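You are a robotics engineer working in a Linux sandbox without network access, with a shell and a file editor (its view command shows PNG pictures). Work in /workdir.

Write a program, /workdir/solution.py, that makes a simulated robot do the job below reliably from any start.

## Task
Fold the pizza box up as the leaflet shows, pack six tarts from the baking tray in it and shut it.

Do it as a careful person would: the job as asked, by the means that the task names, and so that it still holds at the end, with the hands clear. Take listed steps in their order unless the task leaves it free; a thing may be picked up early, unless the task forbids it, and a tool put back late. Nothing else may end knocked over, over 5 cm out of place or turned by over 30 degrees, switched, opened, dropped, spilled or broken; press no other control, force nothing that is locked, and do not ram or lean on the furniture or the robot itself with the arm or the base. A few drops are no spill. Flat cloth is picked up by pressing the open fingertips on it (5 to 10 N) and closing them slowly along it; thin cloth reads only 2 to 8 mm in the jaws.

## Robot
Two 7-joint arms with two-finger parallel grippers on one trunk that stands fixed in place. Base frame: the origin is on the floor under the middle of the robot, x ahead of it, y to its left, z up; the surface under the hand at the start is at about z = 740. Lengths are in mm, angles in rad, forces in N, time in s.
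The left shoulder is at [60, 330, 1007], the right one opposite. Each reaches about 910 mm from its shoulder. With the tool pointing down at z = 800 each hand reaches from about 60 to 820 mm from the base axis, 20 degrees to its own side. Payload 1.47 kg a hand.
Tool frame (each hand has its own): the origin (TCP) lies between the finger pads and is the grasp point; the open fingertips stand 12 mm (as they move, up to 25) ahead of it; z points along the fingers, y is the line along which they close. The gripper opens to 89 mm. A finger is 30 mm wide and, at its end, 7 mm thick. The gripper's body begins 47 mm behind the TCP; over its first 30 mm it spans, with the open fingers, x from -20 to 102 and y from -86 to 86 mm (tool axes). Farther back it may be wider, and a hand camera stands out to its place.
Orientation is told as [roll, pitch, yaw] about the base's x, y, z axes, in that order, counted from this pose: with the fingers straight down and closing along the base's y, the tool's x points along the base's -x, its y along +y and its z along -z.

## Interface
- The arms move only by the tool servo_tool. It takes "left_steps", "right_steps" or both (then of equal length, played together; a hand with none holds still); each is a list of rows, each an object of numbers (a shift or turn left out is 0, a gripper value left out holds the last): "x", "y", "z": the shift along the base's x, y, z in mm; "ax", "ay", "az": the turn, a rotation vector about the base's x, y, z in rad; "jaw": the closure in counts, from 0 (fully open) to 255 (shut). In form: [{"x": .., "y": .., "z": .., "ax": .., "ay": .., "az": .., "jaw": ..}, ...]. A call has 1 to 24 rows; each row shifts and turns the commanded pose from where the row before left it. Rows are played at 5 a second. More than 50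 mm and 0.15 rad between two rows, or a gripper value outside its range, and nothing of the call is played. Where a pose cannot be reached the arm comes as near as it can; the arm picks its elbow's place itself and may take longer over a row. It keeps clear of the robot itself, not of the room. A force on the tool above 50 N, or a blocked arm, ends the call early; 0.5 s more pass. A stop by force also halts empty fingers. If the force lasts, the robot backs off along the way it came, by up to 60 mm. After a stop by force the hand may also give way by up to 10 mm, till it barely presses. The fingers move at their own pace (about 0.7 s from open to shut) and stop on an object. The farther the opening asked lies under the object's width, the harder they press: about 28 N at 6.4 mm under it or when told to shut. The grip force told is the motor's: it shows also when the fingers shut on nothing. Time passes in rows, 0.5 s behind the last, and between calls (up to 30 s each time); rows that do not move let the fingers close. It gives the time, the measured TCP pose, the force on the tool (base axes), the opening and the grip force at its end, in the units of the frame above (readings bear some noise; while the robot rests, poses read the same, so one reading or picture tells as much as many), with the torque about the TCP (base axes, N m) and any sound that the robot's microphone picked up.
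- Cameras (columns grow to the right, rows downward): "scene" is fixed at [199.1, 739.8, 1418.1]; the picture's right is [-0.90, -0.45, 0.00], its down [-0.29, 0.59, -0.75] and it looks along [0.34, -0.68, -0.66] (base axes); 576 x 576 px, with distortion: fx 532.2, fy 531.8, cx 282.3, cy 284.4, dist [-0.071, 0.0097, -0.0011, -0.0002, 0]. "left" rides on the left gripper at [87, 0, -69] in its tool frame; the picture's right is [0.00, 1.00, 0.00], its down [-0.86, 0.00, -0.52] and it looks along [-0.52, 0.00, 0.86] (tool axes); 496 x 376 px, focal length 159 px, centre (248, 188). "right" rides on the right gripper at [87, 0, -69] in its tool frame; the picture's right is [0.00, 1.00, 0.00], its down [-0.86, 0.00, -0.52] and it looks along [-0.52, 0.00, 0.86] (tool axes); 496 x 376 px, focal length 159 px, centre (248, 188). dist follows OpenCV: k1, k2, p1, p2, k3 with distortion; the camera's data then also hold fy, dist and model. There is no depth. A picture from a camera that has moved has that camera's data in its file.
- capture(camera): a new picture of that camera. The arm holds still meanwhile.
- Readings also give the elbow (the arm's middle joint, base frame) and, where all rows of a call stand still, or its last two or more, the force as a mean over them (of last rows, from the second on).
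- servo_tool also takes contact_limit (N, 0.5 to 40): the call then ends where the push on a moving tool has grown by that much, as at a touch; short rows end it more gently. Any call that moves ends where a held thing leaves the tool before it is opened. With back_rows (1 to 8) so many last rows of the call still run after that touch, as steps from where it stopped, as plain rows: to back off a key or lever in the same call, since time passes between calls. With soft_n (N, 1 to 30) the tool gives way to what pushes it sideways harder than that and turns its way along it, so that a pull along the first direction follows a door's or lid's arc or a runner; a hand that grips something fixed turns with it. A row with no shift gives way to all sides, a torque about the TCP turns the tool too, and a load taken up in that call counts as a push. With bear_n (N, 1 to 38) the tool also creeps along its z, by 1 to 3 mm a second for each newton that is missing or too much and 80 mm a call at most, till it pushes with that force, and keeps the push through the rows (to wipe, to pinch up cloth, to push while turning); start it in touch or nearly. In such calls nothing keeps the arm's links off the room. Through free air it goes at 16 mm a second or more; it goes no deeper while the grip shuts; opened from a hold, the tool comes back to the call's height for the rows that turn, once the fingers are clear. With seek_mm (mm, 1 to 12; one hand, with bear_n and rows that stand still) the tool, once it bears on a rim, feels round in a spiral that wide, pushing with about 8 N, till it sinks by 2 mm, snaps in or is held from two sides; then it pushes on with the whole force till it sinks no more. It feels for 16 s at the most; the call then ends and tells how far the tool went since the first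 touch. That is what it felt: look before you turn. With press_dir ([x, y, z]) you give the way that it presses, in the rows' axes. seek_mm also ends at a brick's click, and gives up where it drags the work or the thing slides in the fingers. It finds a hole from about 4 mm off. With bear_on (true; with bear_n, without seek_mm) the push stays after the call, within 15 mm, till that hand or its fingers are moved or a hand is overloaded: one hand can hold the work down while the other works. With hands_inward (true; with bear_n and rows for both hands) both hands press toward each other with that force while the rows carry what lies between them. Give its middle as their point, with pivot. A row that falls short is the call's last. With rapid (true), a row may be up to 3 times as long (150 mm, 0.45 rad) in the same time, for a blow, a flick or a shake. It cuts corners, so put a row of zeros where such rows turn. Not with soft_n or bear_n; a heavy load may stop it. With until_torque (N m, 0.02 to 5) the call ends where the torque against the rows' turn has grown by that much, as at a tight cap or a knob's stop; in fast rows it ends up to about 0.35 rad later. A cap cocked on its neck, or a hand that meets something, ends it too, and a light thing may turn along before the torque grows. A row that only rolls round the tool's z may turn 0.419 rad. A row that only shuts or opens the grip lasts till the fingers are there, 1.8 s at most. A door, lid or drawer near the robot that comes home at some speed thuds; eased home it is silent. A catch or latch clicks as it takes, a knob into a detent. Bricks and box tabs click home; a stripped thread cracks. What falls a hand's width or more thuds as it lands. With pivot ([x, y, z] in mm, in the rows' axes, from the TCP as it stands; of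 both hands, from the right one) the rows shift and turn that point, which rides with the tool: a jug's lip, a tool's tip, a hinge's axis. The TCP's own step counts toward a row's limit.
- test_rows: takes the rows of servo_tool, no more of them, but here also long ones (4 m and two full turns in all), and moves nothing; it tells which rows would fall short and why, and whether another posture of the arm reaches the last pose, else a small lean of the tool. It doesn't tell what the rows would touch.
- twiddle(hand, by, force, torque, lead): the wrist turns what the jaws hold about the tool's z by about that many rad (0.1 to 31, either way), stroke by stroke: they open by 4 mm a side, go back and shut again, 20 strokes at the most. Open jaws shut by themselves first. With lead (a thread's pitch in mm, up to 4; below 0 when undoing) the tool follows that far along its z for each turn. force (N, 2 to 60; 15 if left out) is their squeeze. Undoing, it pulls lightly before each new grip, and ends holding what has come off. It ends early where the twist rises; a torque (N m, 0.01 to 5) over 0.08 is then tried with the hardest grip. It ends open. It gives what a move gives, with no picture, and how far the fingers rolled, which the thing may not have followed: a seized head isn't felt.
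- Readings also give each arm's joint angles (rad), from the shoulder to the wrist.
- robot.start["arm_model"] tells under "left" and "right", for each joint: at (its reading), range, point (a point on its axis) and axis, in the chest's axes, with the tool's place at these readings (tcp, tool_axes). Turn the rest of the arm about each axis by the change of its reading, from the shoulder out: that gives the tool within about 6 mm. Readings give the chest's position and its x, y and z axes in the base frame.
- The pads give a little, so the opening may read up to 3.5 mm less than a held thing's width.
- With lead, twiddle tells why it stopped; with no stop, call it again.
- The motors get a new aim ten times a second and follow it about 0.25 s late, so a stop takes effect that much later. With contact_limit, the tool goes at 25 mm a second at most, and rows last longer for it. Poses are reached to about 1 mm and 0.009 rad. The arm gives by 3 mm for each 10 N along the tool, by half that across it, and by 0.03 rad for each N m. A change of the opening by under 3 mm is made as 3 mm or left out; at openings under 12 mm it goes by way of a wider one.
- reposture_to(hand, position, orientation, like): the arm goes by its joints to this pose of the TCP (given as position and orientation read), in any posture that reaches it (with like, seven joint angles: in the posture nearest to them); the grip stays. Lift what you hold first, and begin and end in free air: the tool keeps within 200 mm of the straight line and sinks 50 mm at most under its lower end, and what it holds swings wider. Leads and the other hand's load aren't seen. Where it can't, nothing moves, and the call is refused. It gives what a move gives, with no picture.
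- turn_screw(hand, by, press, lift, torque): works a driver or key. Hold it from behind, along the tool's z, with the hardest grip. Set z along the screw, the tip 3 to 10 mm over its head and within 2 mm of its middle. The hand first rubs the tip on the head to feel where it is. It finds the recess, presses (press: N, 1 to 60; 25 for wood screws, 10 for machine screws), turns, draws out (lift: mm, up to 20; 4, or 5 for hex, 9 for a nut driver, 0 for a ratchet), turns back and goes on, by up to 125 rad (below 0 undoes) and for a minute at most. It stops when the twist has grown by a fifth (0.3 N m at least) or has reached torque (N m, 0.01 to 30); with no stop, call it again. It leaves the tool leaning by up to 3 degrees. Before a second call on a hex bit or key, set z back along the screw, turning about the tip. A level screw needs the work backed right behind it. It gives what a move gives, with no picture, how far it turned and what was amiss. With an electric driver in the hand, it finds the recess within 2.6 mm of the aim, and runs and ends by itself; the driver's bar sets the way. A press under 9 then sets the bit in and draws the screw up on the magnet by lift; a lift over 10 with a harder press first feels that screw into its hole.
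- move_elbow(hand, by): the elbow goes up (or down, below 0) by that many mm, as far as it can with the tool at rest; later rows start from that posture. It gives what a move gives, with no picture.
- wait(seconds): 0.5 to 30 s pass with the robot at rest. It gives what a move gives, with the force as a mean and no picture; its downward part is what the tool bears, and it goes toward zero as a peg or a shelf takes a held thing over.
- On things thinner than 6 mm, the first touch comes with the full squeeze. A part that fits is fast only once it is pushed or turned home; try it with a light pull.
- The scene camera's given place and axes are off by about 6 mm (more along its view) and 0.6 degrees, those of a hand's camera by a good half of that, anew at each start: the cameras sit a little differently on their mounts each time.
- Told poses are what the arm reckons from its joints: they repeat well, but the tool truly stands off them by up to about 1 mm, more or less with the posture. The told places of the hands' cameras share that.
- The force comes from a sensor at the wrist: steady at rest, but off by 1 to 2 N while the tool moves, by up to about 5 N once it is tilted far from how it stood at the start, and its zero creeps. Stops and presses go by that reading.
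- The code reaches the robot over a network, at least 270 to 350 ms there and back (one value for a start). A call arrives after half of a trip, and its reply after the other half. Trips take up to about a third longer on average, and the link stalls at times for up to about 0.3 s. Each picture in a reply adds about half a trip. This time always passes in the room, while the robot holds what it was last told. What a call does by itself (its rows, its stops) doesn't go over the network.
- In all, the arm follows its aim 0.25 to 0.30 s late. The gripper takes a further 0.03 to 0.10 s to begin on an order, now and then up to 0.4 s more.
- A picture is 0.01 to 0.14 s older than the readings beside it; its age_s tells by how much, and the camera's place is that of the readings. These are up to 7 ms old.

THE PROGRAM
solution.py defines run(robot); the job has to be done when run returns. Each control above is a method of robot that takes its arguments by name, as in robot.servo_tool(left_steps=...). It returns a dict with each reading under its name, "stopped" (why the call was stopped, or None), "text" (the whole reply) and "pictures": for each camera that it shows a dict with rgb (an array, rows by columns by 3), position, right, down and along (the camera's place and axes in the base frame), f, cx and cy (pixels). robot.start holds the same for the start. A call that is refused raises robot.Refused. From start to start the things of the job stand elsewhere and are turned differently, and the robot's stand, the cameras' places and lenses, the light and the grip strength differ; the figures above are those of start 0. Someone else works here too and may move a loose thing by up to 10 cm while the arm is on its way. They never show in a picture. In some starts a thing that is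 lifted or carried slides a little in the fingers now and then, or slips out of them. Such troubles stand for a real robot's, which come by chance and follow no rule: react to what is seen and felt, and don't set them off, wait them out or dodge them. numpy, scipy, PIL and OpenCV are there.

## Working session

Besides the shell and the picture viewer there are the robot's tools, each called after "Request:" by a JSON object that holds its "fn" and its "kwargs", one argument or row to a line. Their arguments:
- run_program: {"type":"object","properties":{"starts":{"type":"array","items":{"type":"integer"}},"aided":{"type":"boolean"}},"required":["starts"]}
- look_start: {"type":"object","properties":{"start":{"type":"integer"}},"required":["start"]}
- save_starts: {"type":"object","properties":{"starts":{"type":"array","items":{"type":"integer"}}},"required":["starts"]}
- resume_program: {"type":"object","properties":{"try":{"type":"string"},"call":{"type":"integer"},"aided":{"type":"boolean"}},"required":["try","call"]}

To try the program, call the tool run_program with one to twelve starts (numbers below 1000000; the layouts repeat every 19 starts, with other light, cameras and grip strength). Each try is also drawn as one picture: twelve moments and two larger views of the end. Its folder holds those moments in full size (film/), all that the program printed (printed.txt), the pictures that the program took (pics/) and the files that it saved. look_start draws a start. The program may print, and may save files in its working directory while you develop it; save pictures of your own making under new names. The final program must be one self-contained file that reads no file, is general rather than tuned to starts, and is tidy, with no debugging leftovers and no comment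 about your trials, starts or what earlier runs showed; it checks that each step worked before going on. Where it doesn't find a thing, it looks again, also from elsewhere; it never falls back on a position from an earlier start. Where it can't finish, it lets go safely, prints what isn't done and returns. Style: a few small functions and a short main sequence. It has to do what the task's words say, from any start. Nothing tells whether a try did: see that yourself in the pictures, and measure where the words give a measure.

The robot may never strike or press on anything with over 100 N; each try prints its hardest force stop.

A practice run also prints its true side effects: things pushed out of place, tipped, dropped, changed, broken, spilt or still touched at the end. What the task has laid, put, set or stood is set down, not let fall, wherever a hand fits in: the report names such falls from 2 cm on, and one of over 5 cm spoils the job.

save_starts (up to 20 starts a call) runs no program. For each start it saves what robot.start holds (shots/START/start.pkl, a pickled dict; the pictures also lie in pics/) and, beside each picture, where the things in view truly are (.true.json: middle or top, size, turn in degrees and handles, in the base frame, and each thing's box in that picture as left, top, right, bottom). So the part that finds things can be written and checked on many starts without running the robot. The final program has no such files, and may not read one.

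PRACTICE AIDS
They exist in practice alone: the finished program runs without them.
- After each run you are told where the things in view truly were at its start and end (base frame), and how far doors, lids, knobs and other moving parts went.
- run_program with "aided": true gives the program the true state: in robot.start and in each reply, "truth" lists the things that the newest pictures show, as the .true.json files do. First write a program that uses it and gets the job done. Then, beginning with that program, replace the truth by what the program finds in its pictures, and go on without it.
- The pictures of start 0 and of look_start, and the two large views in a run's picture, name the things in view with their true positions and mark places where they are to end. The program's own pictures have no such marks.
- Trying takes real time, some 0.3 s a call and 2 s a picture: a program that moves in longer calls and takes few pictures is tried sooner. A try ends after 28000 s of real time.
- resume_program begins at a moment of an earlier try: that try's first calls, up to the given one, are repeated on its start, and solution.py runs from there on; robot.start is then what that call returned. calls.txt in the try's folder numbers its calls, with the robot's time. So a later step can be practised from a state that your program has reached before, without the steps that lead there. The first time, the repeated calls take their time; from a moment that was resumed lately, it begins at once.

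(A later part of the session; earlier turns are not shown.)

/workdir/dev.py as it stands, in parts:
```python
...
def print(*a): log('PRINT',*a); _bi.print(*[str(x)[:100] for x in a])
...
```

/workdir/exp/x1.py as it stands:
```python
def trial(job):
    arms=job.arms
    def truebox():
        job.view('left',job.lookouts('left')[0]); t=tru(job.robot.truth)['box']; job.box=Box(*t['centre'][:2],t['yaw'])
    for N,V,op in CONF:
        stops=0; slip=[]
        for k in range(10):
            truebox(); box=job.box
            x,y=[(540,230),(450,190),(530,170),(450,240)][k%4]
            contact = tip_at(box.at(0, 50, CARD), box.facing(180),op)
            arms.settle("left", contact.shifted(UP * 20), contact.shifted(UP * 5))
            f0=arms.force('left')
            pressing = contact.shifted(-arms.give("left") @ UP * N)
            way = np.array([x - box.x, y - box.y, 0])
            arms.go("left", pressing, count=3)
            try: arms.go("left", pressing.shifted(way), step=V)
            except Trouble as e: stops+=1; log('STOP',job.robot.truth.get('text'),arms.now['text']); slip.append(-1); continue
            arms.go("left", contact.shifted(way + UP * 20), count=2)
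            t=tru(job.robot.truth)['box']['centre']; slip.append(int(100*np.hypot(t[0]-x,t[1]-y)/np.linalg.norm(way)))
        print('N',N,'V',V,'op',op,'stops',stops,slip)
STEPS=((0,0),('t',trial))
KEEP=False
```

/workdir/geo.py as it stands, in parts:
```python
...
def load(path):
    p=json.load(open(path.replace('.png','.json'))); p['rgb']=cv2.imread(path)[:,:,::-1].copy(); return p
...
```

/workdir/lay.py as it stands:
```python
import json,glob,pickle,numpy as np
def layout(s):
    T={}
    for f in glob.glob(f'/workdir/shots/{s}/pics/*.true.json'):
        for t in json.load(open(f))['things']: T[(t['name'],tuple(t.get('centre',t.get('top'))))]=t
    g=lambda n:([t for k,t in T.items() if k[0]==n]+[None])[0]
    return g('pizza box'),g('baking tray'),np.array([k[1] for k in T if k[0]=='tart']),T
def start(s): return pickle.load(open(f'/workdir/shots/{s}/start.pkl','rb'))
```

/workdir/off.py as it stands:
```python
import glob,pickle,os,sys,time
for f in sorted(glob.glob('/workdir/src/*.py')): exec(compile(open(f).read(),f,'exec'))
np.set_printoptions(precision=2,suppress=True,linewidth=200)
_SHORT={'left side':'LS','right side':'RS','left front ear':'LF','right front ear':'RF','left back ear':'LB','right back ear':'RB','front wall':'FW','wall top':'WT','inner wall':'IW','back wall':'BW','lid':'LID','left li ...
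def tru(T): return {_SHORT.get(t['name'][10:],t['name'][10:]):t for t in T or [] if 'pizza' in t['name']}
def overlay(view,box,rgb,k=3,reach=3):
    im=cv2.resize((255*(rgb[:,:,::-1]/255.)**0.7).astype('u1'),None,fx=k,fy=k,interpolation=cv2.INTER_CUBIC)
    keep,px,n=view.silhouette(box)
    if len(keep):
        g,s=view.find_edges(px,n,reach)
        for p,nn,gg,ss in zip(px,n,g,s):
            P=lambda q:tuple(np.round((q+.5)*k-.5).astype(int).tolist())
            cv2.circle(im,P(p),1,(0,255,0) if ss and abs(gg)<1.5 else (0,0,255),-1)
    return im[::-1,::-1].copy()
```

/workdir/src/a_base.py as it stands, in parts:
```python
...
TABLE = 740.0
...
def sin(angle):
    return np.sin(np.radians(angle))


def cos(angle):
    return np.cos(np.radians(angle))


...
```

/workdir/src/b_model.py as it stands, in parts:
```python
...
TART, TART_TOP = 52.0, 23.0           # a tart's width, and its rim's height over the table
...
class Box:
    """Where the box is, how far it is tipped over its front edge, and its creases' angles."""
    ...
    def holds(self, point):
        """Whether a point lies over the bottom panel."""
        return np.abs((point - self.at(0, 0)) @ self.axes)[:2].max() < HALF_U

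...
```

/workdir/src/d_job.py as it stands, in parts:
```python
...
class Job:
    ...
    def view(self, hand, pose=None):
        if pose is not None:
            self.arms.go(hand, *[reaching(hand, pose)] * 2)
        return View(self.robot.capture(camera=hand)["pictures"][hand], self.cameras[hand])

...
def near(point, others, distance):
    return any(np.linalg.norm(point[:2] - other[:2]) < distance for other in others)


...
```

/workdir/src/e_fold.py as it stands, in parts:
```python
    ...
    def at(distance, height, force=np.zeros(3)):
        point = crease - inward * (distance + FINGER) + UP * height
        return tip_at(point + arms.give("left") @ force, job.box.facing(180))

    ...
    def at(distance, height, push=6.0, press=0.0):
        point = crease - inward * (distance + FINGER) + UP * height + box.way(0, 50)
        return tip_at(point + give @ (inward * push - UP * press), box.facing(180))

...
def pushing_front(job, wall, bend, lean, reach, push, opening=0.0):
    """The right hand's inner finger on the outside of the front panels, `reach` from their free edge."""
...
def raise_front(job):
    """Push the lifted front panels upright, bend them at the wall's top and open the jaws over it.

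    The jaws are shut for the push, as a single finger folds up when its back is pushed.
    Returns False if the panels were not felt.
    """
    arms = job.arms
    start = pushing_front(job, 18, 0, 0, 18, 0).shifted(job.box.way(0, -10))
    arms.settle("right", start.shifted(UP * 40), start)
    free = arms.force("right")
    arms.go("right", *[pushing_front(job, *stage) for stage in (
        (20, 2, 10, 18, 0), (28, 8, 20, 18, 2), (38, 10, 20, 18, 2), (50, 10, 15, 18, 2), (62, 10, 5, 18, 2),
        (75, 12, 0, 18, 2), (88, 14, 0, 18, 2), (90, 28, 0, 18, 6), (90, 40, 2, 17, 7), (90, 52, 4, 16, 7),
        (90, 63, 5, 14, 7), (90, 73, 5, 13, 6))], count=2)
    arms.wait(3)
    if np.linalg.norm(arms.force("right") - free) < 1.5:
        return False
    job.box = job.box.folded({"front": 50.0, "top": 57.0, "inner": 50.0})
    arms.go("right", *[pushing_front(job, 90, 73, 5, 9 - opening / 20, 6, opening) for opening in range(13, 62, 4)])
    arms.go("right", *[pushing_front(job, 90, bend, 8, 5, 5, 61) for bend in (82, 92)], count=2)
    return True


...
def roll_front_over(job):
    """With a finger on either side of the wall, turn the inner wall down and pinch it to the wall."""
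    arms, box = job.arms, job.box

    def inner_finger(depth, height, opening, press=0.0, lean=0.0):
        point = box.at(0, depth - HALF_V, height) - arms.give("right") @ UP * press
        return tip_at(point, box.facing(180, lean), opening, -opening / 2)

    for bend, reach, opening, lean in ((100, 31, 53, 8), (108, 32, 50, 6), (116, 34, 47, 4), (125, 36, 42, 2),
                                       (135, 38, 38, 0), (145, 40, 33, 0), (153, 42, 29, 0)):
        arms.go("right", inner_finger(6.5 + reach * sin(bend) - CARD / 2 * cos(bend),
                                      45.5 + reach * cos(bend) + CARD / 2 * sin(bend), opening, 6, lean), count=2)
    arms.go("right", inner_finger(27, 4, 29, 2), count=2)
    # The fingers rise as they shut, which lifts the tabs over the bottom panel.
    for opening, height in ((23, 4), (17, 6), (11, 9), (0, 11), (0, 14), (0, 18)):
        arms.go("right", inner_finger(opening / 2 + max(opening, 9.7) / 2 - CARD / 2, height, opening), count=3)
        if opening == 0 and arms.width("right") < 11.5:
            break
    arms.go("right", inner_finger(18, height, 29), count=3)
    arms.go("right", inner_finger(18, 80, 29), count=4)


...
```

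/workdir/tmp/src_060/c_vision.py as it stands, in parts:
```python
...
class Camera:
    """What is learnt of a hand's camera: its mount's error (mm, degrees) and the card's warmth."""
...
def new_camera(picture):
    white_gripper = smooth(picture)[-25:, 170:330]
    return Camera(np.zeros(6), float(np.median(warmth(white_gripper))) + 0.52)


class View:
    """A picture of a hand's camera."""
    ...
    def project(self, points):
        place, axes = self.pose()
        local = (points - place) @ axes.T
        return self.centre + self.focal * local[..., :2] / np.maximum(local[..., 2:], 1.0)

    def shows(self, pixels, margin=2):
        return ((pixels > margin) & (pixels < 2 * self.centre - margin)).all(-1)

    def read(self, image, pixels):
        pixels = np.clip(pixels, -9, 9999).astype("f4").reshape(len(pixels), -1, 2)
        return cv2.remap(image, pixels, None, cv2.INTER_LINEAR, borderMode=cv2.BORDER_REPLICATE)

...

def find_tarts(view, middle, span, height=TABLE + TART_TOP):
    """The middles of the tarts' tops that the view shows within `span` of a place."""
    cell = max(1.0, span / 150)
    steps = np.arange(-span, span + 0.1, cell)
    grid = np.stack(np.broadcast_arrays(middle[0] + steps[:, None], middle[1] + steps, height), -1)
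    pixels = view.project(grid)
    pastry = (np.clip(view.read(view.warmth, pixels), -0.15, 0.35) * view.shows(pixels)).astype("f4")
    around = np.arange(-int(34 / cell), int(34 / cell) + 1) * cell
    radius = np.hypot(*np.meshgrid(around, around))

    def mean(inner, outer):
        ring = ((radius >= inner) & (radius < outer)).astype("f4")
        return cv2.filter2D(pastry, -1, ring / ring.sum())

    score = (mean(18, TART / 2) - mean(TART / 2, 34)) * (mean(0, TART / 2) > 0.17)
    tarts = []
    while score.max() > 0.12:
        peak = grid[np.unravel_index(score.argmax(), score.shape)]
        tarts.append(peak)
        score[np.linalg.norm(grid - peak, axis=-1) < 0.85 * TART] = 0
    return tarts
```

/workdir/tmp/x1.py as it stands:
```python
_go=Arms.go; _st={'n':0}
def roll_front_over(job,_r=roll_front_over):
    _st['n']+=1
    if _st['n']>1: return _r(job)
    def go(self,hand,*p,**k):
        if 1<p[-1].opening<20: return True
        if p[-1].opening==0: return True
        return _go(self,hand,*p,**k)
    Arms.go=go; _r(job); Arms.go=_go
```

```bash
cd /workdir && W=130 ./lg - | tail -n +26 | head -50
```

```text
213  L 483,356,771 F0,1,33 w8.0 R 459,243,774 F1,3,2 w34.0    
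214  R 458,241,772 F-1,-1,6 w28.4    IW=54
215  R 459,241,770 F-2,-2,6 w28.8    
216  R 459,239,770 F-2,-2,2 w26.0    IW=60
217  R 457,235,783 F2,5,0 w29.6    FW=88 IW=55
218  R 457,233,844 F0,0,-1 w28.4    FW=52 IW=31 WT=57
219  R 458,236,817 F0,0,1 w0.0    IW=38 LF=88 WT=73
220  R 457,235,810 F0,1,30 w0.0    IW=45 LF=91 RF=92 WT=76
221  R 458,235,836 F0,0,-1 w0.0    IW=31 RF=90 WT=57
222  R 416,138,895 F0,0,0 w10.0    LF=88
223  R 416,230,889 F0,0,0 w10.0    
224 cap right    
   MEAS right 479.1,328.7,y-12.6  err 1.1 0.7 0.4  q0.83
225  L 482,355,771 F0,6,33 w8.4    
226  R 458,229,810 F-1,-3,-2 w47.2 g2.0    FW=91 LF=91 RF=92 box=478,328,741,y-12,t0
227  R 460,245,803 F-2,-3,1 w42.8 g2.1    IW=33 RF=90 WT=66
228  L 483,356,771 F-1,2,34 w8.4    
229  R 457,234,792 F0,0,0 w53.2 g0.6    FW=66 IW=31 LF=88 WT=57
230  R 458,236,789 F-1,-1,1 w50.8 g1.1    FW=69
231  R 458,238,787 F-1,-1,2 w47.6 g1.7    FW=74
232  R 459,241,787 F-2,-3,8 w47.6 g12.6    FW=78 IW=33 WT=53
233  R 459,243,787 F-3,-4,14 w48.0 g19.6    FW=80 IW=38 WT=46
234  R 460,242,779 F-2,-3,11 w40.4 g16.7    FW=86 IW=30 WT=41
235  R 460,241,779 F-2,-3,16 w40.8 g16.9    
236  R 460,243,778 F-4,-3,16 w41.6 g17.1    IW=32 LF=90
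237  R 460,241,778 F-3,-2,13 w41.2 g16.4    IW=34
238  R 459,238,777 F-4,-3,11 w40.8 g16.7    FW=80 IW=38
239  R 458,233,776 F-2,-2,5 w40.4 g16.0    FW=74 IW=42 WT=44
240  R 458,232,775 F-2,-2,4 w40.4 g16.5    
241  R 457,232,775 F-2,-1,-2 w40.4 g15.8    
242  R 458,232,781 F-3,-1,-3 w38.8    IW=38 WT=40
243  R 458,233,781 F-3,-1,-2 w38.4    FW=76
244  R 459,233,831 F0,0,0 w28.8 STOP row 4 (right): held thing left tool; comman   FW=52 IW=24 LF=88 WT=48
245  L 483,356,771 F-1,1,35 w8.0 R 457,232,844 F0,0,0 w28.8    
246  R 457,235,817 F0,0,1 w0.0    IW=37 WT=73
247  R 457,234,810 F-1,1,30 w0.0    IW=44 LF=91 RF=93 WT=77
248  R 458,235,837 F0,0,0 w0.0    IW=31 RF=90 WT=57
249  R 416,137,895 F0,1,0 w10.0    LF=88
250  R 415,229,890 F-1,0,0 w10.0    
251 cap right    
   MEAS right 479.7,328.5,y-12.5  err 1.7 0.5 -0.5  q0.75
252  L 483,356,771 F-1,5,37 w8.4    
253  R 457,229,809 F-1,-3,-2 w47.2 g2.2    FW=90 LF=90
254  R 461,245,805 F-1,-2,1 w42.8 g0.6 STOP row 6 (right): held thing left tool; comman   IW=33 WT=66 box=479,329,741,y-12,t0
255  L 482,356,771 F-1,6,36 w8.0 R 461,245,803 F0,-1,2 w42.8 g1.8    FW=88 WT=68
256  L 483,356,771 F-3,2,38 w8.4    
257  R 456,234,792 F0,-1,0 w52.8 g0.6    FW=64 IW=31 LF=88 WT=57
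258  R 458,236,789 F0,-1,0 w50.4 g0.6    FW=67
259  R 458,238,786 F-1,-1,1 w47.6 g1.0    FW=71
260  R 458,242,787 F-3,-3,6 w47.2 g11.3    FW=77 WT=52
```

```bash
cd /workdir && python3 - <<'E'
p='src/e_fold.py'; s=open(p).read()
s=s.replace('''((100, 31, 53, 8), (108, 32, 50, 6), (116, 34, 47, 4), (125, 36, 42, 2),''','''((100, 31, 42, 8), (108, 32, 42, 6), (116, 34, 42, 4), (125, 36, 42, 2),''')
s=s.replace('''    arms.go("right", *[pushing_front(job, 90, bend, 8, 5, 5, 61) for bend in (82, 92)], count=2)
''','''    arms.go("right", *[pushing_front(job, 90, bend, 8, 5, 5, opening) for bend, opening in (
        (82, 61), (92, 61), (94, 57), (96, 53), (97, 49), (98, 45))], count=2)
''')
open(p,'w').write(s)
E
./mk "RESUME=('076_start6',3)" "STOP=4" "$(cat tmp/x1.py)"
```

```text
(no output)
```

Request:
{"fn": "resume_program", "kwargs": {
  "try": "076_start6",
  "call": 190,
  "aided": true
}}

```text
start 6: the program ran to its end; ended at 569 s after 56 calls; force stops 0; side effects: none; picture: runs/078_start6/film.png
truly, at the start (base frame, mm): pizza box middle [474.0, 272.0, 742.0], turned 39.0 degrees; tart middle [678.0, 34.0, 754.0], turned -37.0 degrees; pizza box inside top [473.0, 273.0, 743.0], turned 39.0 degrees; tart middle [511.0, 20.0, 754.0], turned 95.0 degrees; tart middle [602.0, -55.0, 754.0], turned -94.0 degrees; tart middle [518.0, -63.0, 754.0], turned 152.0 degrees; tart middle [595.0, 27.0, 754.0], turned -151.0 degrees; tart middle [686.0, -48.0, 754.0], turned 20.0 degrees; rinse arm middle [605.0, -210.0, 762.0], turned 0.0 degrees; pizza box left side middle [381.0, 196.0, 742.0], turned to 0.0 degrees (shut 90.0, open 0.0); baking tray middle [598.0, -14.0, 744.0], turned 95.0 degrees; pizza box left back ear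 middle [303.0, 292.0, 742.0], turned to 0.0 degrees (shut 90.0, open 0.0); wash arm middle [605.0, -285.0, 764.0], turned 0.0 degrees; pizza box back wall middle [395.0, 368.0, 741.0], turned to -0.0 degrees (shut 90.0, open 0.0); pizza box left front ear middle [462.0, 99.0, 742.0], turned to 0.0 degrees (shut 90.0, open 0.0); pizza box front wall middle [552.0, 176.0, 741.0], turned to -0.0 degrees (shut 90.0, open 0.0)
truly, at the end (base frame, mm): pizza box middle [478.0, 329.0, 741.0], turned -13.0 degrees; tart middle [678.0, 34.0, 754.0], turned -37.0 degrees; pizza box inside top [479.0, 331.0, 743.0], turned -13.0 degrees; tart middle [511.0, 20.0, 754.0], turned 95.0 degrees; tart middle [602.0, -55.0, 754.0], turned -94.0 degrees; tart middle [518.0, -63.0, 754.0], turned 152.0 degrees; tart middle [595.0, 27.0, 754.0], turned -151.0 degrees; pizza box wall top middle [457.0, 233.0, 786.0], turned to 94.8 degrees (shut 90.0, open 0.0); pizza box front wall middle [456.0, 230.0, 764.0], turned to 89.4 degrees (shut 90.0, open 0.0); pizza box left side middle [384.0, 350.0, 764.0], turned to 90.3 degrees (shut 90.0, open 0.0); pizza box inner wall middle [458.0, 237.0, 764.0], turned to 84.3 degrees (shut 90.0, open 0.0); pizza box right side middle [572.0, 308.0, 764.0], turned to 90.2 degrees (shut 90.0, open 0.0); pizza box left back ear middle [431.0, 442.0, 764.0], turned to 86.4 degrees (shut 90.0, open 0.0); pizza box right back ear middle [569.0, 410.0, 764.0], turned to 89.0 degrees (shut 90.0, open 0.0); pizza box left front ear middle [391.0, 248.0, 764.0], turned to 89.6 degrees (shut 90.0, open 0.0); pizza box back wall middle [505.0, 451.0, 742.0], turned to 0.2 degrees (shut 90.0, open 0.0)
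truly, parts that move: pizza box left side turns from 90 (shut) to 0 (open) degrees: 0 at the start, 0 to 90.6 on the way, 90.3 at the end; pizza box left back ear turns from 90 (shut) to 0 (open) degrees: 0 at the start, 0 to 86.5 on the way, 86.4 at the end; pizza box back wall turns from 90 (shut) to 0 (open) degrees: -0 at the start, -0 to 0.2 on the way, 0.2 at the end; pizza box left front ear turns from 90 (shut) to 0 (open) degrees: 0 at the start, 0 to 93.8 on the way, 89.6 at the end; pizza box front wall turns from 90 (shut) to 0 (open) degrees: -0 at the start, -0 to 90.7 on the way, 89.4 at the end; pizza box right side turns from 90 (shut) to 0 (open) degrees: 89.9 at the start, 89.8 to 90.4 on the way, 90.2 at the end; pizza box right back ear turns from 90 (shut) to 0 (open) degrees: 89.1 at the start, 89 to 89.1 on the way, 89 at the end; pizza box right front ear turns from 90 (shut) to 0 (open) degrees: 90.2 at the start, 89.1 to 93.7 on the way, 89.6 at the end
```

```bash
cd /workdir && W=110 ./lg - | tail -n +15 | grep -v '^[0-9]*  L' | head -46
```

```text
202 wait    IW=11
203  R 456,233,815 F0,-0,3 w62.0    IW=9 WT=62
204  R 458,242,798 F0,0,3 w46.0 g0.4    LS=90 WT=92
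206  R 458,242,798 F0,0,4 w42.4 g0.5    WT=94
207  R 459,243,795 F0,0,5 w42.8 g1.3    IW=12 LF=91 WT=98
208  R 459,246,793 F0,1,6 w43.2 g1.4    IW=14 RF=90
209  R 459,246,788 F1,2,6 w43.6 g1.9    IW=24
210  R 459,246,783 F0,2,6 w39.6    IW=36
211  R 459,245,775 F0,2,4 w33.2    IW=45
212  R 458,242,770 F1,1,1 w29.6 STOP row 2 (right): held thing left tool; comman   IW=54 box=478,329,741,y-13,
214  R 459,242,767 F0,2,2 w29.6    
215  R 459,241,766 F-2,1,-2 w26.0    FW=89 IW=61
216  R 458,235,784 F0,4,0 w30.4    IW=56 WT=94
217  R 457,234,844 F0,0,0 w29.2    FW=52 IW=31 LF=87 WT=57
218  R 457,236,816 F-1,0,1 w0.0    IW=38 WT=74
219  R 458,236,810 F0,1,30 w0.0    IW=44 LF=89 WT=76
220  R 460,235,837 F0,0,0 w0.0    IW=31 WT=57
221  R 416,138,895 F0,1,0 w10.0    
222  R 417,230,890 F0,0,0 w10.0    
223 cap right    
   MEAS right 479.6,330.5,y-12.7  err 1.6 1.5 0.3  q0.83
225  R 458,230,810 F0,-3,-2 w47.2 g1.9    FW=91 LF=94 RF=94
226  R 461,246,804 F-2,-3,0 w42.8 g1.8    IW=33 LF=90 RF=90 WT=65
228  R 460,242,796 F0,0,2 w42.0 g0.1    FW=84 IW=38 WT=77
229  R 460,242,792 F-0,0,2 w42.0 g0.3    FW=82 IW=41 WT=81
230  R 461,243,789 F0,0,3 w42.4 g0.3    IW=48 WT=79
231  R 460,243,784 F1,1,3 w42.4 g1.5    FW=85 IW=52
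232  R 460,244,778 F0,2,2 w36.8    FW=87 WT=88
233  R 460,242,772 F0,1,2 w33.2    WT=96
234  R 461,241,769 F0,2,3 w28.0    IW=58
235  R 461,241,767 F-1,0,2 w28.8    
236  R 460,240,766 F-2,-1,-2 w26.0    FW=89 IW=61
237  R 460,238,767 F-1,2,-10 w22.0    IW=78 WT=86
238  R 459,234,770 F-3,-1,-7 w13.6    IW=104 WT=71
239  R 460,232,772 F-3,-3,-7 w9.2    IW=110
240  R 460,233,776 F0,0,0 w28.4    IW=101 WT=78
241  R 459,233,844 F0,0,0 w28.4    
242  R 460,236,817 F0,0,0 w0.0    
243  R 458,235,809 F2,1,28 w0.0  click, click  IW=84 WT=95
244  R 458,237,837 F0,0,0 w0.0    
245  R 416,140,894 F0,0,0 w10.0    
=== DONE 246 {'LS': 90, 'RS': 90, 'LB': 86, 'RB': 89, 'LF': 90, 'RF': 90, 'box': '478,329,741,y-13,t0', 'IW': 
```

```bash
cd /workdir && cat > tmp/t6.py <<'E'
exec(open('/workdir/off.py').read())
rows=[]
for s in range(19):
    st=pickle.load(open(f'shots/{s}/start.pkl','rb')); import json
    for h in ('right','left'):
        pic=st['pictures'][h]; cam=new_camera(pic); v=View(pic,cam)
        T=json.load(open(glob.glob(f'shots/{s}/pics/*_{h}.true.json')[0]))['things']
        ta=[np.array(t['centre']) for t in T if t['name']=='tart']
        if h=='right' and ta:
            out=[]
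            for r in (0,10,17,22,26,30,34):
                a=np.arange(0,360,20); P=np.concatenate([np.c_[t[0]+r*cos(a),t[1]+r*sin(a),0*a+763] for t in ta]); px=v.project(P); px=px[v.shows(px)]
                out.append(np.median(v.read(v.warmth,px)))
            P=np.array([np.r_[t[:2]+d,763] for t in ta for d in ((0,0),(9,0),(-9,0),(0,9),(0,-9))]); px=v.project(P); px=px[v.shows(px)]
            print(s,len(ta),np.array(out),np.median(v.read(v.rgb,px)[:,0],axis=0).round())
E
python3 tmp/t6.py
```

```text
0 6 [ 0.65  0.71  0.62  0.38 -0.05 -0.4  -0.47] [159. 110.  50.]
1 6 [ 0.59  0.57  0.43  0.1  -0.26 -0.45 -0.5 ] [159. 107.  55.]
2 6 [ 0.48  0.48  0.39  0.15 -0.23 -0.55 -0.64] [199. 133.  63.]
3 6 [ 0.69  0.56  0.38 -0.08 -0.33 -0.41 -0.43] [184. 133.  63.]
4 6 [ 0.48  0.43  0.27 -0.16 -0.42 -0.52 -0.57] [130.  91.  45.]
5 6 [ 0.62  0.54  0.35  0.07 -0.17 -0.35 -0.42] [148. 108.  51.]
6 6 [ 0.6   0.57  0.44  0.2  -0.21 -0.52 -0.63] [161. 104.  45.]
7 6 [ 0.49  0.38  0.21 -0.15 -0.39 -0.47 -0.5 ] [111.  83.  43.]
8 6 [ 0.5   0.37  0.2  -0.16 -0.45 -0.55 -0.59] [149. 111.  56.]
9 6 [ 0.51  0.4   0.22 -0.12 -0.4  -0.51 -0.54] [158. 114.  57.]
10 6 [ 0.51  0.51  0.42  0.13 -0.27 -0.5  -0.54] [154. 103.  54.]
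11 6 [ 0.56  0.64  0.54  0.37 -0.04 -0.41 -0.5 ] [190. 135.  60.]
12 6 [ 0.45  0.45  0.37  0.02 -0.37 -0.54 -0.6 ] [177. 127.  65.]
13 6 [ 0.38  0.33  0.23  0.11 -0.15 -0.47 -0.61] [174. 116.  59.]
14 6 [ 0.47  0.47  0.41  0.17 -0.23 -0.5  -0.58] [178. 124.  59.]
15 6 [ 0.41  0.42  0.33  0.02 -0.32 -0.53 -0.62] [133.  98.  49.]
16 6 [ 0.93  0.82  0.79  0.49  0.01 -0.43 -0.55] [149.  96.  32.]
17 6 [ 0.46  0.52  0.43  0.27 -0.17 -0.53 -0.63] [167. 118.  56.]
18 6 [ 0.67  0.75  0.67  0.34 -0.12 -0.53 -0.61] [146.  95.  35.]
```

```bash
cd /workdir && cat > tmp/t7.py <<'E'
exec(open('/workdir/off.py').read())
def ft(view, middle, span, off=0.15, lev=20., rin=17, rmid=25, rout=31, thr=0.25,wm=0.2):
    cell = max(1.0, span / 150)
    steps = np.arange(-span, span + 0.1, cell)
    grid = np.stack(np.broadcast_arrays(middle[0] + steps[:, None], middle[1] + steps, TABLE + TART_TOP), -1)
    pixels = view.project(grid)
    rgb=view.read(view.rgb,pixels)
    pastry=(np.clip((rgb[...,0]-np.exp(view.camera.card+off)*rgb[...,2])/lev,0,1)*view.shows(pixels)).astype('f4')
    around = np.arange(-int(34 / cell), int(34 / cell) + 1) * cell
    radius = np.hypot(*np.meshgrid(around, around))
    def mean(inner, outer):
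        ring = ((radius >= inner) & (radius < outer)).astype("f4")
        return cv2.filter2D(pastry, -1, ring / ring.sum())
    score = (mean(rin, rmid) - mean(rmid, rout)) * (mean(0, 20) > 0.5)
    tarts = []
    while score.max() > thr:
        peak = grid[np.unravel_index(score.argmax(), score.shape)]
        tarts.append(np.r_[peak,score.max()])
        score[np.linalg.norm(grid - peak, axis=-1) < 0.85 * TART] = 0
    return tarts
D=[]
for pat in sys.argv[1].split(','):
  for run in sorted(glob.glob('runs/%s*'%pat)):
    if not os.path.exists(run+'/step7.pkl'): continue
    st=pickle.load(open(run+'/step7.pkl','rb')); box=Box(*st['box'])
    for f in sorted(glob.glob(run+'/cap*.pkl'),key=lambda f:int(f.split('cap')[1][:-4])):
        n=int(f.split('cap')[1][:-4])
        if n<st['n'] or n>st['n']+170: continue
        pic,T=pickle.load(open(f,'rb'))
        if 'dist' in pic: continue
        tr=[np.array(t['centre']) for t in T if t['name']=='tart']
        v=View(pic,Camera(*st['cameras']['right'])); h=pic['position'][2]
        if abs(pic['along'][1])>.3 and h>950: continue
        kind='close' if h<990 else 'box' if abs(pic['position'][1]-(box.y-110))<8 and abs(h-1079)<5 else 'far'
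        D.append((run[5:],n,kind,v,box,tr,pic))
def evaluate(fn,verbose=False):
    R={}
    for run,n,kind,v,box,tr,pic in D:
        if kind=='close':
            tcp=np.array(pic['position'])+np.array(pic['along'])*104+np.array(pic['down'])*39
            tr=[t for t in tr if np.linalg.norm((t-tcp)[:2])<25 and t[2]<757]
            if not tr: continue
            seen=[s for s in fn(v,tr[0],60) if near(s,tr,22)]; kind+='-in' if box.holds(tr[0]) else ''
        elif kind=='box': tr=[t for t in tr if box.holds(t)]; seen=[s for s in fn(v,box.at(0,0),130) if box.holds(s[:3])]
        else: tr=[t for t in tr if not box.holds(t)]; seen=[s for s in fn(v,(600,-120),330) if not box.holds(s[:3])]
        r=R.setdefault(kind,dict(e=[],miss=0,false=0,sc=[]))
        for t in tr:
            m=[s for s in seen if near(s,[t],14)]
            if m: r['e'].append((m[0][:2]-t[:2])); r['sc'].append(m[0][-1])
            else:
                r['miss']+=1
                if verbose: print('miss',run,n,kind,t)
        fa=[s for s in seen if not near(s,tr,14)]; r['false']+=len(fa)
        if verbose and fa: print('false',run,n,kind,fa)
    return ' | '.join('%s n%d miss%d false%d rms%.1f max%.0f sc%.2f'%(k,len(r['e']),r['miss'],r['false'],np.sqrt(np.mean(np.square(r['e']).sum(1))) if r['e'] else 0,np.linalg.norm(r['e'],axis=1).max() if r['e'] else 0,min(r['sc']+[9])) for k,r in sorted(R.items()))
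E
cat > tmp/t8.py <<'E'
exec(open('tmp/t7.py').read())
print(len(D)); print('old',evaluate(find_tarts))
for kw in (dict(),dict(off=0.05),dict(off=0.25),dict(lev=10),dict(lev=30),dict(rin=0),dict(rmid=23,rin=15,rout=29),dict(rmid=27,rin=19,rout=32)):
    print(kw,evaluate(lambda *a:ft(*a,**kw)))
E
python3 tmp/t8.py 076
```

```text
116
old box n86 miss26 false0 rms5.8 max10 sc9.00 | close n23 miss0 false0 rms2.1 max3 sc9.00 | close-in n4 miss0 false0 rms3.3 max4 sc9.00 | far n112 miss10 false0 rms1.2 max2 sc9.00
{} box n112 miss0 false0 rms4.1 max7 sc0.39 | close n23 miss0 false0 rms2.0 max3 sc0.69 | close-in n4 miss0 false0 rms3.7 max5 sc0.42 | far n112 miss10 false0 rms1.2 max3 sc0.43
{'off': 0.05} box n112 miss0 false0 rms5.5 max8 sc0.33 | close n23 miss0 false0 rms1.9 max3 sc0.68 | close-in n4 miss0 false0 rms3.7 max5 sc0.36 | far n112 miss10 false0 rms1.3 max3 sc0.50
{'off': 0.25} box n112 miss0 false0 rms2.6 max6 sc0.45 | close n23 miss0 false0 rms2.1 max3 sc0.65 | close-in n4 miss0 false0 rms3.1 max4 sc0.46 | far n112 miss10 false0 rms1.3 max3 sc0.37
{'lev': 10} box n112 miss0 false0 rms6.4 max8 sc0.38 | close n23 miss0 false0 rms1.9 max2 sc0.69 | close-in n4 miss0 false0 rms5.0 max6 sc0.36 | far n112 miss10 false0 rms1.3 max3 sc0.47
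{'lev': 30} box n112 miss0 false0 rms2.2 max5 sc0.41 | close n23 miss0 false0 rms2.1 max3 sc0.66 | close-in n4 miss0 false0 rms2.4 max3 sc0.48 | far n112 miss10 false0 rms1.2 max3 sc0.39
{'rin': 0} box n112 miss0 false0 rms4.7 max8 sc0.42 | close n23 miss0 false0 rms1.9 max2 sc0.65 | close-in n4 miss0 false0 rms6.5 max11 sc0.43 | far n112 miss10 false0 rms1.5 max3 sc0.58
{'rmid': 23, 'rin': 15, 'rout': 29} box n112 miss0 false0 rms6.3 max9 sc0.34 | close n23 miss0 false0 rms3.1 max8 sc0.39 | close-in n4 miss0 false0 rms7.0 max10 sc0.35 | far n112 miss10 false0 rms2.1 max6 sc0.46
{'rmid': 27, 'rin': 19, 'rout': 32} box n112 miss0 false0 rms2.8 max6 sc0.41 | close n23 miss0 false0 rms2.6 max4 sc0.63 | close-in n4 miss0 false0 rms1.5 max2 sc0.63 | far n112 miss10 false0 rms2.3 max5 sc0.36
```

```bash
cd /workdir && cat > tmp/t8.py <<'E'
exec(open('tmp/t7.py').read()); exec(open('lay.py').read())
V=[]
for s in range(19):
    st=start(s); pic=st['pictures']['right']; V.append((View(pic,new_camera(pic)),layout(s)[2]))
def ev0(fn):
    miss=fa=n=0; sc=[]
    for v,ta in V:
        seen=fn(v,(620,-120),330); vis=[t for t in ta if v.shows(v.project(t),20)]
        n+=len(vis); miss+=sum(not near(t,seen,14) for t in vis); fa+=sum(not near(s,ta,14) for s in seen)
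    return 'start n%d miss%d false%d'%(n,miss,fa)
print('old',ev0(find_tarts))
for kw in (dict(off=0.15,lev=30),dict(off=0.2,lev=30),dict(off=0.1,lev=35),dict(off=0.2,lev=25),dict(off=0.15,lev=40)):
    fn=lambda *a:ft(*a,rin=18,rmid=26,rout=32,thr=0.2,**kw)
    print(kw,ev0(fn),evaluate(fn))
E
python3 tmp/t8.py 076
```

```text
old start n114 miss23 false7
{'off': 0.15, 'lev': 30} start n114 miss19 false4 box n112 miss0 false0 rms2.5 max4 sc0.43 | close n23 miss0 false0 rms2.2 max3 sc0.63 | close-in n4 miss0 false0 rms2.4 max3 sc0.57 | far n112 miss10 false0 rms1.5 max3 sc0.37
{'off': 0.2, 'lev': 30} start n114 miss28 false3 box n112 miss0 false0 rms2.7 max5 sc0.44 | close n23 miss0 false0 rms2.3 max3 sc0.56 | close-in n4 miss0 false0 rms2.7 max3 sc0.53 | far n112 miss10 false0 rms2.1 max4 sc0.33
{'off': 0.1, 'lev': 35} start n114 miss17 false5 box n112 miss0 false0 rms2.2 max4 sc0.43 | close n23 miss0 false0 rms2.1 max3 sc0.62 | close-in n4 miss0 false0 rms2.2 max2 sc0.56 | far n112 miss10 false0 rms1.4 max3 sc0.38
{'off': 0.2, 'lev': 25} start n114 miss25 false6 box n112 miss0 false0 rms2.8 max5 sc0.43 | close n23 miss0 false0 rms2.3 max3 sc0.63 | close-in n4 miss0 false0 rms2.7 max3 sc0.56 | far n112 miss10 false0 rms1.8 max4 sc0.35
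{'off': 0.15, 'lev': 40} start n114 miss26 false2 box n112 miss0 false0 rms2.5 max5 sc0.41 | close n23 miss0 false0 rms2.3 max3 sc0.49 | close-in n4 miss0 false0 rms2.7 max3 sc0.49 | far n112 miss10 false0 rms1.7 max3 sc0.33
```

```bash
cd /workdir && python3 - <<'E'
p='src/c_vision.py'; s=open(p).read()
a=s.index('def find_tarts')
s=s[:a]+'''def find_tarts(view, middle, span):
    """The middles of the tarts' tops that the view shows within `span` of a place."""
    cell = max(1.0, span / 150)
    steps = np.arange(-span, span + 0.1, cell)
    grid = np.stack(np.broadcast_arrays(middle[0] + steps[:, None], middle[1] + steps, TABLE + TART_TOP), -1)
    pixels = view.project(grid)
    red, _, blue = np.moveaxis(view.read(view.rgb, pixels), -1, 0)
    pastry = (np.clip((red - np.exp(view.camera.card + 0.1) * blue) / 35, 0, 1) * view.shows(pixels)).astype("f4")
    around = np.arange(-int(32 / cell), int(32 / cell) + 1) * cell
    radius = np.hypot(*np.meshgrid(around, around))

    def mean(inner, outer):
        ring = ((radius >= inner) & (radius < outer)).astype("f4")
        return cv2.filter2D(pastry, -1, ring / ring.sum())

    score = (mean(18, TART / 2) - mean(TART / 2, 32)) * (mean(0, 20) > 0.5)
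    tarts = []
    while score.max() > 0.2:
        peak = grid[np.unravel_index(score.argmax(), score.shape)]
        tarts.append(peak)
        score[np.linalg.norm(grid - peak, axis=-1) < 0.85 * TART] = 0
    return tarts
'''
open(p,'w').write(s)
E
./mk
```

```text
(no output)
```

Request:
{"fn": "run_program", "kwargs": {
  "starts": [7,6,0],
  "aided": true
}}

```text
start 7: the program ran to its end; ended at 933 s after 434 calls; force stops 2, the hardest at 50 N; side effects: none; picture: runs/079_start7/film.png
truly, at the start (base frame, mm): pizza box middle [576.0, 196.0, 741.0], turned -3.0 degrees; tart middle [712.0, -80.0, 754.0], turned -157.0 degrees; pizza box inside top [576.0, 198.0, 743.0], turned -3.0 degrees; tart middle [628.0, -79.0, 754.0], turned 89.0 degrees; tart middle [796.0, -81.0, 754.0], turned -43.0 degrees; tart middle [711.0, -163.0, 754.0], turned -100.0 degrees; tart middle [795.0, -164.0, 754.0], turned 14.0 degrees; tart middle [627.0, -162.0, 754.0], turned 146.0 degrees; pizza box left side middle [457.0, 203.0, 741.0], turned to 0.0 degrees (shut 90.0, open 0.0); pizza box left front ear middle [449.0, 77.0, 741.0], turned to -0.0 degrees (shut 90.0, open 0.0); pizza box left back ear middle [465.0, 327.0, 741.0], turned to 0.0 degrees (shut 90.0, open 0.0); rinse arm middle [705.0, -310.0, 762.0], turned 0.0 degrees; pizza box inner wall middle [565.0, 21.0, 741.0], turned to 0.0 degrees (shut 90.0, open 0.0); baking tray middle [711.0, -121.0, 744.0], turned 89.0 degrees; wash nozzle middle [595.0, -465.0, 764.0], turned -90.0 degrees; pizza box front wall middle [568.0, 72.0, 741.0], turned to -0.0 degrees (shut 90.0, open 0.0)
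truly, at the end (base frame, mm): pizza box inside top [439.0, 101.0, 743.0], turned 0.0 degrees; pizza box wall top middle [439.0, 1.0, 786.0], turned to 91.8 degrees (shut 90.0, open 0.0); pizza box front wall middle [439.0, -3.0, 764.0], turned to 89.4 degrees (shut 90.0, open 0.0); pizza box inner wall middle [439.0, 5.0, 764.0], turned to 87.3 degrees (shut 90.0, open 0.0); pizza box lid middle [439.0, 106.0, 783.0], turned to 94.6 degrees (shut 90.0, open 0.0); pizza box back wall middle [439.0, 202.0, 764.0], turned to 87.3 degrees (shut 90.0, open 0.0); pizza box right side middle [535.0, 99.0, 764.0], turned to 90.2 degrees (shut 90.0, open 0.0); pizza box right lid wing middle [531.0, 104.0, 766.0], turned to 87.7 degrees (shut 90.0, open 0.0); pizza box left side middle [342.0, 99.0, 764.0], turned to 90.1 degrees (shut 90.0, open 0.0); pizza box left lid wing middle [346.0, 104.0, 766.0], turned to 87.7 degrees (shut 90.0, open 0.0); baking tray middle [711.0, -121.0, 744.0], turned 89.0 degrees; rinse arm middle [705.0, -310.0, 762.0], turned 0.0 degrees; wash arm middle [705.0, -385.0, 764.0], turned 0.0 degrees
truly, parts that move: pizza box left side turns from 90 (shut) to 0 (open) degrees: 0 at the start, 0 to 155.1 on the way, 90.1 at the end; pizza box left front ear turns from 90 (shut) to 0 (open) degrees: -0 at the start, -60.8 to 151.6 on the way, 89.6 at the end; pizza box left back ear turns from 90 (shut) to 0 (open) degrees: 0 at the start, -60.7 to 151.5 on the way, 89.4 at the end; pizza box inner wall turns from 90 (shut) to 0 (open) degrees: 0 at the start, 0 to 109.5 on the way, 87.3 at the end; pizza box front wall turns from 90 (shut) to 0 (open) degrees: -0 at the start, -0 to 90.8 on the way, 89.4 at the end; pizza box wall top turns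 from 90 (shut) to 0 (open) degrees: 0 at the start, 0 to 98.5 on the way, 91.8 at the end; pizza box right front ear turns from 90 (shut) to 0 (open) degrees: -0 at the start, -73.3 to 153.7 on the way, 89.6 at the end; pizza box back wall turns from 90 (shut) to 0 (open) degrees: -0 at the start, -2.4 to 90.6 on the way, 87.3 at the end
Letting go: the left hand does not reach its place
Letting go: a move was stopped: stopped in row 2 (left hand): the force on the tool passed its limit at 50 N (th
Letting go: a move was stopped: stopped in row 2 (left hand): the force on the tool passed its limit at 50 N (th

start 6: the program ran to its end; ended at 935 s after 435 calls; force stops 0; side effects: none; picture: runs/079_start6/film.png
truly, at the start (base frame, mm): pizza box middle [474.0, 272.0, 742.0], turned 39.0 degrees; tart middle [678.0, 34.0, 754.0], turned -37.0 degrees; pizza box inside top [473.0, 273.0, 743.0], turned 39.0 degrees; tart middle [511.0, 20.0, 754.0], turned 95.0 degrees; tart middle [602.0, -55.0, 754.0], turned -94.0 degrees; tart middle [518.0, -63.0, 754.0], turned 152.0 degrees; tart middle [595.0, 27.0, 754.0], turned -151.0 degrees; tart middle [686.0, -48.0, 754.0], turned 20.0 degrees; rinse arm middle [605.0, -210.0, 762.0], turned 0.0 degrees; pizza box left side middle [381.0, 196.0, 742.0], turned to 0.0 degrees (shut 90.0, open 0.0); baking tray middle [598.0, -14.0, 744.0], turned 95.0 degrees; pizza box left back ear middle [303.0, 292.0, 742.0], turned to 0.0 degrees (shut 90.0, open 0.0); wash arm middle [605.0, -285.0, 764.0], turned 0.0 degrees; pizza box back wall middle [395.0, 368.0, 741.0], turned to -0.0 degrees (shut 90.0, open 0.0); pizza box left front ear middle [462.0, 99.0, 742.0], turned to 0.0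 degrees (shut 90.0, open 0.0); pizza box front wall middle [552.0, 176.0, 741.0], turned to -0.0 degrees (shut 90.0, open 0.0)
truly, at the end (base frame, mm): pizza box inside top [437.0, 219.0, 743.0], turned -1.0 degrees; pizza box wall top middle [436.0, 118.0, 786.0], turned to 92.2 degrees (shut 90.0, open 0.0); pizza box front wall middle [436.0, 115.0, 764.0], turned to 89.4 degrees (shut 90.0, open 0.0); pizza box inner wall middle [436.0, 122.0, 764.0], turned to 86.9 degrees (shut 90.0, open 0.0); baking tray middle [598.0, -14.0, 744.0], turned 95.0 degrees; pizza box lid middle [437.0, 224.0, 783.0], turned to 94.6 degrees (shut 90.0, open 0.0); pizza box back wall middle [438.0, 320.0, 764.0], turned to 87.3 degrees (shut 90.0, open 0.0); pizza box right side middle [534.0, 216.0, 764.0], turned to 90.2 degrees (shut 90.0, open 0.0); pizza box right lid wing middle [530.0, 221.0, 766.0], turned to 87.7 degrees (shut 90.0, open 0.0); pizza box left side middle [341.0, 218.0, 764.0], turned to 90.2 degrees (shut 90.0, open 0.0); pizza box left lid wing middle [345.0, 223.0, 766.0], turned to 87.7 degrees (shut 90.0, open 0.0); rinse arm middle [605.0, -210.0, 762.0], turned 0.0 degrees; wash arm middle [605.0, -285.0, 764.0], turned 0.0 degrees; wash nozzle middle [495.0, -365.0, 764.0], turned -90.0 degrees
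truly, parts that move: pizza box left side turns from 90 (shut) to 0 (open) degrees: 0 at the start, 0 to 151 on the way, 90.2 at the end; pizza box left back ear turns from 90 (shut) to 0 (open) degrees: 0 at the start, -46.5 to 149.6 on the way, 89.4 at the end; pizza box back wall turns from 90 (shut) to 0 (open) degrees: -0 at the start, -2.4 to 90.5 on the way, 87.3 at the end; pizza box left front ear turns from 90 (shut) to 0 (open) degrees: 0 at the start, -46.5 to 148.3 on the way, 89.6 at the end; pizza box front wall turns from 90 (shut) to 0 (open) degrees: -0 at the start, -0 to 90.7 on the way, 89.4 at the end; pizza box inner wall turns from 90 (shut) to 0 (open) degrees: 0 at the start, 0 to 109.2 on the way, 86.9 at the end; pizza box wall top turns from 90 (shut) to 0 (open) degrees: -0 at the start, -0 to 98.6 on the way, 92.2 at the end; pizza box right front ear turns from 90 (shut) to 0 (open) degrees: -0 at the start, -73 to 153.9 on the way, 89.6 at the end

start 0: the program ran to its end; ended at 807 s after 389 calls; force stops 0; side effects: none; picture: runs/079_start0/film.png
truly, at the start (base frame, mm): pizza box middle [590.0, 131.0, 741.0], turned 0.0 degrees; tart middle [659.0, -205.0, 754.0], turned 14.0 degrees; pizza box inside top [590.0, 132.0, 743.0], turned 0.0 degrees; tart middle [661.0, -122.0, 754.0], turned -43.0 degrees; tart middle [493.0, -118.0, 754.0], turned 89.0 degrees; tart middle [577.0, -120.0, 754.0], turned -157.0 degrees; tart middle [491.0, -201.0, 754.0], turned 146.0 degrees; tart middle [575.0, -203.0, 754.0], turned -100.0 degrees; pizza box left side middle [471.0, 130.0, 741.0], turned to 0.0 degrees (shut 90.0, open 0.0); baking tray middle [576.0, -162.0, 744.0], turned 89.0 degrees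; pizza box left front ear middle [472.0, 3.0, 741.0], turned to -0.0 degrees (shut 90.0, open 0.0); pizza box left back ear middle [471.0, 254.0, 741.0], turned to 0.0 degrees (shut 90.0, open 0.0); rinse arm middle [655.0, -360.0, 762.0], turned 0.0 degrees; wash nozzle middle [545.0, -515.0, 764.0], turned -90.0 degrees; wash arm middle [655.0, -435.0, 764.0], turned 0.0 degrees; pizza box front wall middle [591.0, 6.0, 741.0], turned to -0.0 degrees (shut 90.0, open 0.0)
truly, at the end (base frame, mm): pizza box inside top [438.0, 60.0, 743.0], turned 0.0 degrees; pizza box wall top middle [438.0, -40.0, 786.0], turned to 92.9 degrees (shut 90.0, open 0.0); pizza box front wall middle [438.0, -43.0, 764.0], turned to 89.4 degrees (shut 90.0, open 0.0); pizza box inner wall middle [438.0, -36.0, 764.0], turned to 86.2 degrees (shut 90.0, open 0.0); baking tray middle [576.0, -162.0, 744.0], turned 89.0 degrees; pizza box lid middle [438.0, 65.0, 783.0], turned to 94.5 degrees (shut 90.0, open 0.0); pizza box back wall middle [439.0, 161.0, 764.0], turned to 87.4 degrees (shut 90.0, open 0.0); pizza box right side middle [535.0, 58.0, 764.0], turned to 90.1 degrees (shut 90.0, open 0.0); pizza box left side middle [342.0, 59.0, 764.0], turned to 90.1 degrees (shut 90.0, open 0.0); pizza box right lid wing middle [531.0, 63.0, 765.0], turned to 87.7 degrees (shut 90.0, open 0.0); pizza box left lid wing middle [346.0, 63.0, 765.0], turned to 87.7 degrees (shut 90.0, open 0.0); rinse arm middle [655.0, -360.0, 762.0], turned 0.0 degrees; wash arm middle [655.0, -435.0, 764.0], turned 0.0 degrees
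truly, parts that move: pizza box left side turns from 90 (shut) to 0 (open) degrees: 0 at the start, 0 to 152.5 on the way, 90.1 at the end; pizza box left front ear turns from 90 (shut) to 0 (open) degrees: -0 at the start, -51.9 to 151.4 on the way, 89.6 at the end; pizza box left back ear turns from 90 (shut) to 0 (open) degrees: 0 at the start, -51.9 to 150.1 on the way, 89.4 at the end; pizza box front wall turns from 90 (shut) to 0 (open) degrees: -0 at the start, -0 to 90.7 on the way, 89.4 at the end; pizza box inner wall turns from 90 (shut) to 0 (open) degrees: 0 at the start, 0 to 99.9 on the way, 86.2 at the end; pizza box wall top turns from 90 (shut) to 0 (open) degrees: 0 at the start, 0 to 98.5 on the way, 92.9 at the end; pizza box right front ear turns from 90 (shut) to 0 (open) degrees: -0 at the start, -73.1 to 151.8 on the way, 89.6 at the end; pizza box back wall turns from 90 (shut) to 0 (open) degrees: -0 at the start, -2.4 to 90.5 on the way, 87.4 at the end
```

```bash
cd /workdir && W=200 ./sm
```

```text
## /workdir/runs/079_start0 0@0 1@36 2@80 3@124 4@160 5@190 6@231 7@234 8@365 
=== DONE 389 {'box': '438,58,741,y0,t0', 'LS': 90, 'LB': 90, 'LF': 91, 'RS': 90, 'RB': 89, 'RF': 90, 'IW': 86, 'WT': 93, 'FW': 89, 'BW': 88, 'LID': 94, 'RW': 88, 'LW': 87, 'FL': 85}
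## /workdir/runs/079_start6 0@0 1@82 2@126 3@170 4@206 5@236 6@277 7@280 8@411 
=== DONE 435 {'box': '437,217,741,y-1,t0', 'LS': 90, 'LB': 90, 'LF': 91, 'RS': 90, 'RB': 90, 'RF': 90, 'IW': 87, 'WT': 92, 'FW': 89, 'BW': 86, 'LID': 94, 'FL': 85, 'RW': 87, 'LW': 88}
## /workdir/runs/079_start7 0@0 1@51 2@127 3@171 4@206 5@236 6@277 7@280 8@410 
PRINT Letting go: the left hand does not reach its place
63  L 346,244,765 F0,0,1 w9.0 STOP row 2 (left): force on tool passed its limi   box=504,208,741,y-13,t0
PRINT Letting go: a move was stopped: stopped in row 2 (left hand): the force on the tool passed its limit at 50 N (the readings are from after the stop); the commanded pose is now the measured one
79  L 346,243,765 F0,0,0 w9.0 STOP row 2 (left): force on tool passed its limi   
PRINT Letting go: a move was stopped: stopped in row 2 (left hand): the force on the tool passed its limit at 50 N (the readings are from after the stop); the commanded pose is now the measured one
=== DONE 434 {'box': '439,99,741,y0,t0', 'LS': 89, 'LB': 89, 'LF': 90, 'RS': 90, 'RB': 89, 'RF': 90, 'IW': 87, 'WT': 92, 'FW': 89, 'BW': 88, 'LID': 95, 'RW': 88, 'LW': 88, 'FL': 85}
```

```bash
cd /workdir && W=130 ./lg 079 7 | grep -B7 -A2 'does not reach'; W=130 ./lg 079 7 | awk '/=== STEP 1/,/^66/'; W=130 ./lg 079 7 | awk '/^7[6-9] /,/^80/';  W=130 ./lg 079 7 | awk '/^9[0-9] /,/^10[0-9]/' | head -14
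```

```text
16  L 480,336,889 F0,0,0 w8.0    
17 cap left    
   MEAS left 504.7,201.1,y-6.6  err -2.3 -1.9 0.4  q0.92
18  L 662,96,769 F0,0,0 w8.0    
19  L 663,98,765 F0,0,1 w8.0    
20  L 591,86,765 F0,0,0 w8.0    box=464,213,742,y-15,t0
21  L 601,84,779 F0,0,0 w8.0    
PRINT Letting go: the left hand does not reach its place
22  L 601,84,781 F0,0,0 w8.0    
23  L 601,84,781 F0,0,0 w8.0    
=== STEP 1 fold the sides up call 51
52  L 532,415,895 F0,0,0 w9.0    
53  R 438,109,888 F0,0,0 w9.3    
54 cap right    
   MEAS right 504.4,207.7,y-12.9  err -0.6 -0.3 0.1  q0.68
55  R 504,153,773 F0,0,0 w9.3    
56  R 505,147,761 F1,-3,13 w10.2    box=504,209,741,y-13,t0
57  R 505,146,760 F2,2,30 w11.5    
58  L 494,342,889 F0,0,0 w9.0    
59 cap left    
   MEAS left 504.5,208.1,y-12.9  err 0.5 -0.9 0.1  q0.86
60  L 494,342,890 F0,0,0 w9.0    
61 cap left    
   MEAS left 504.6,208.1,y-12.9  err 0.6 -0.9 0.1 ('side', -1)=0 q0.86
62  L 345,243,769 F0,0,0 w9.0    
63  L 346,244,765 F0,0,1 w9.0 STOP row 2 (left): force on tool passed its limi   box=504,208,741,y-13,t0
PRINT Letting go: a move was stopped: stopped in row 2 (left hand): the force on the tool passed its limit at 50 N (the readings a
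64  L 346,244,767 F0,0,0 w9.0    box=505,209,741,y-13,t0
65  L 346,243,940 F0,0,0 w9.0    
66  R 505,147,762 F-1,0,2 w9.6    
76  L 494,343,889 F0,0,0 w9.0    
77 cap left    
   MEAS left 505.2,207.9,y-12.8  err 0.2 -1.1 0.2 ('side', -1)=0 q0.85
78  L 345,243,769 F0,0,0 w9.0    
79  L 346,243,765 F0,0,0 w9.0 STOP row 2 (left): force on tool passed its limi   
PRINT Letting go: a move was stopped: stopped in row 2 (left hand): the force on the tool passed its limit at 50 N (the readings a
80  L 346,243,766 F0,0,0 w9.0    
90  L 495,344,889 F0,0,0 w9.0    
91 cap left    
   MEAS left 505.2,208.4,y-12.8  err 0.2 -0.6 0.2  q0.85
92  L 494,344,889 F0,0,0 w9.0    
93 cap left    
   MEAS left 505.1,208.3,y-12.8  err 0.1 -0.7 0.2 ('side', -1)=-0 q0.84
94  L 345,244,769 F0,0,0 w9.0    
95  L 346,243,765 F-4,1,10 w9.0    
96  L 353,242,765 F-18,5,20 w9.0 R 506,153,770 F7,-2,31 w10.2    
97  L 368,238,800 F-19,5,14 w9.0 R 504,154,769 F10,-3,30 w10.9    LS=51
98  L 345,244,767 F0,0,0 w9.0 R 506,153,770 F-1,1,30 w9.3    LS=22
99  L 357,292,767 F0,0,0 w9.0 R 505,154,770 F7,-2,31 w9.9    
100  L 422,277,794 F-6,1,1 w9.0    LS=122
```

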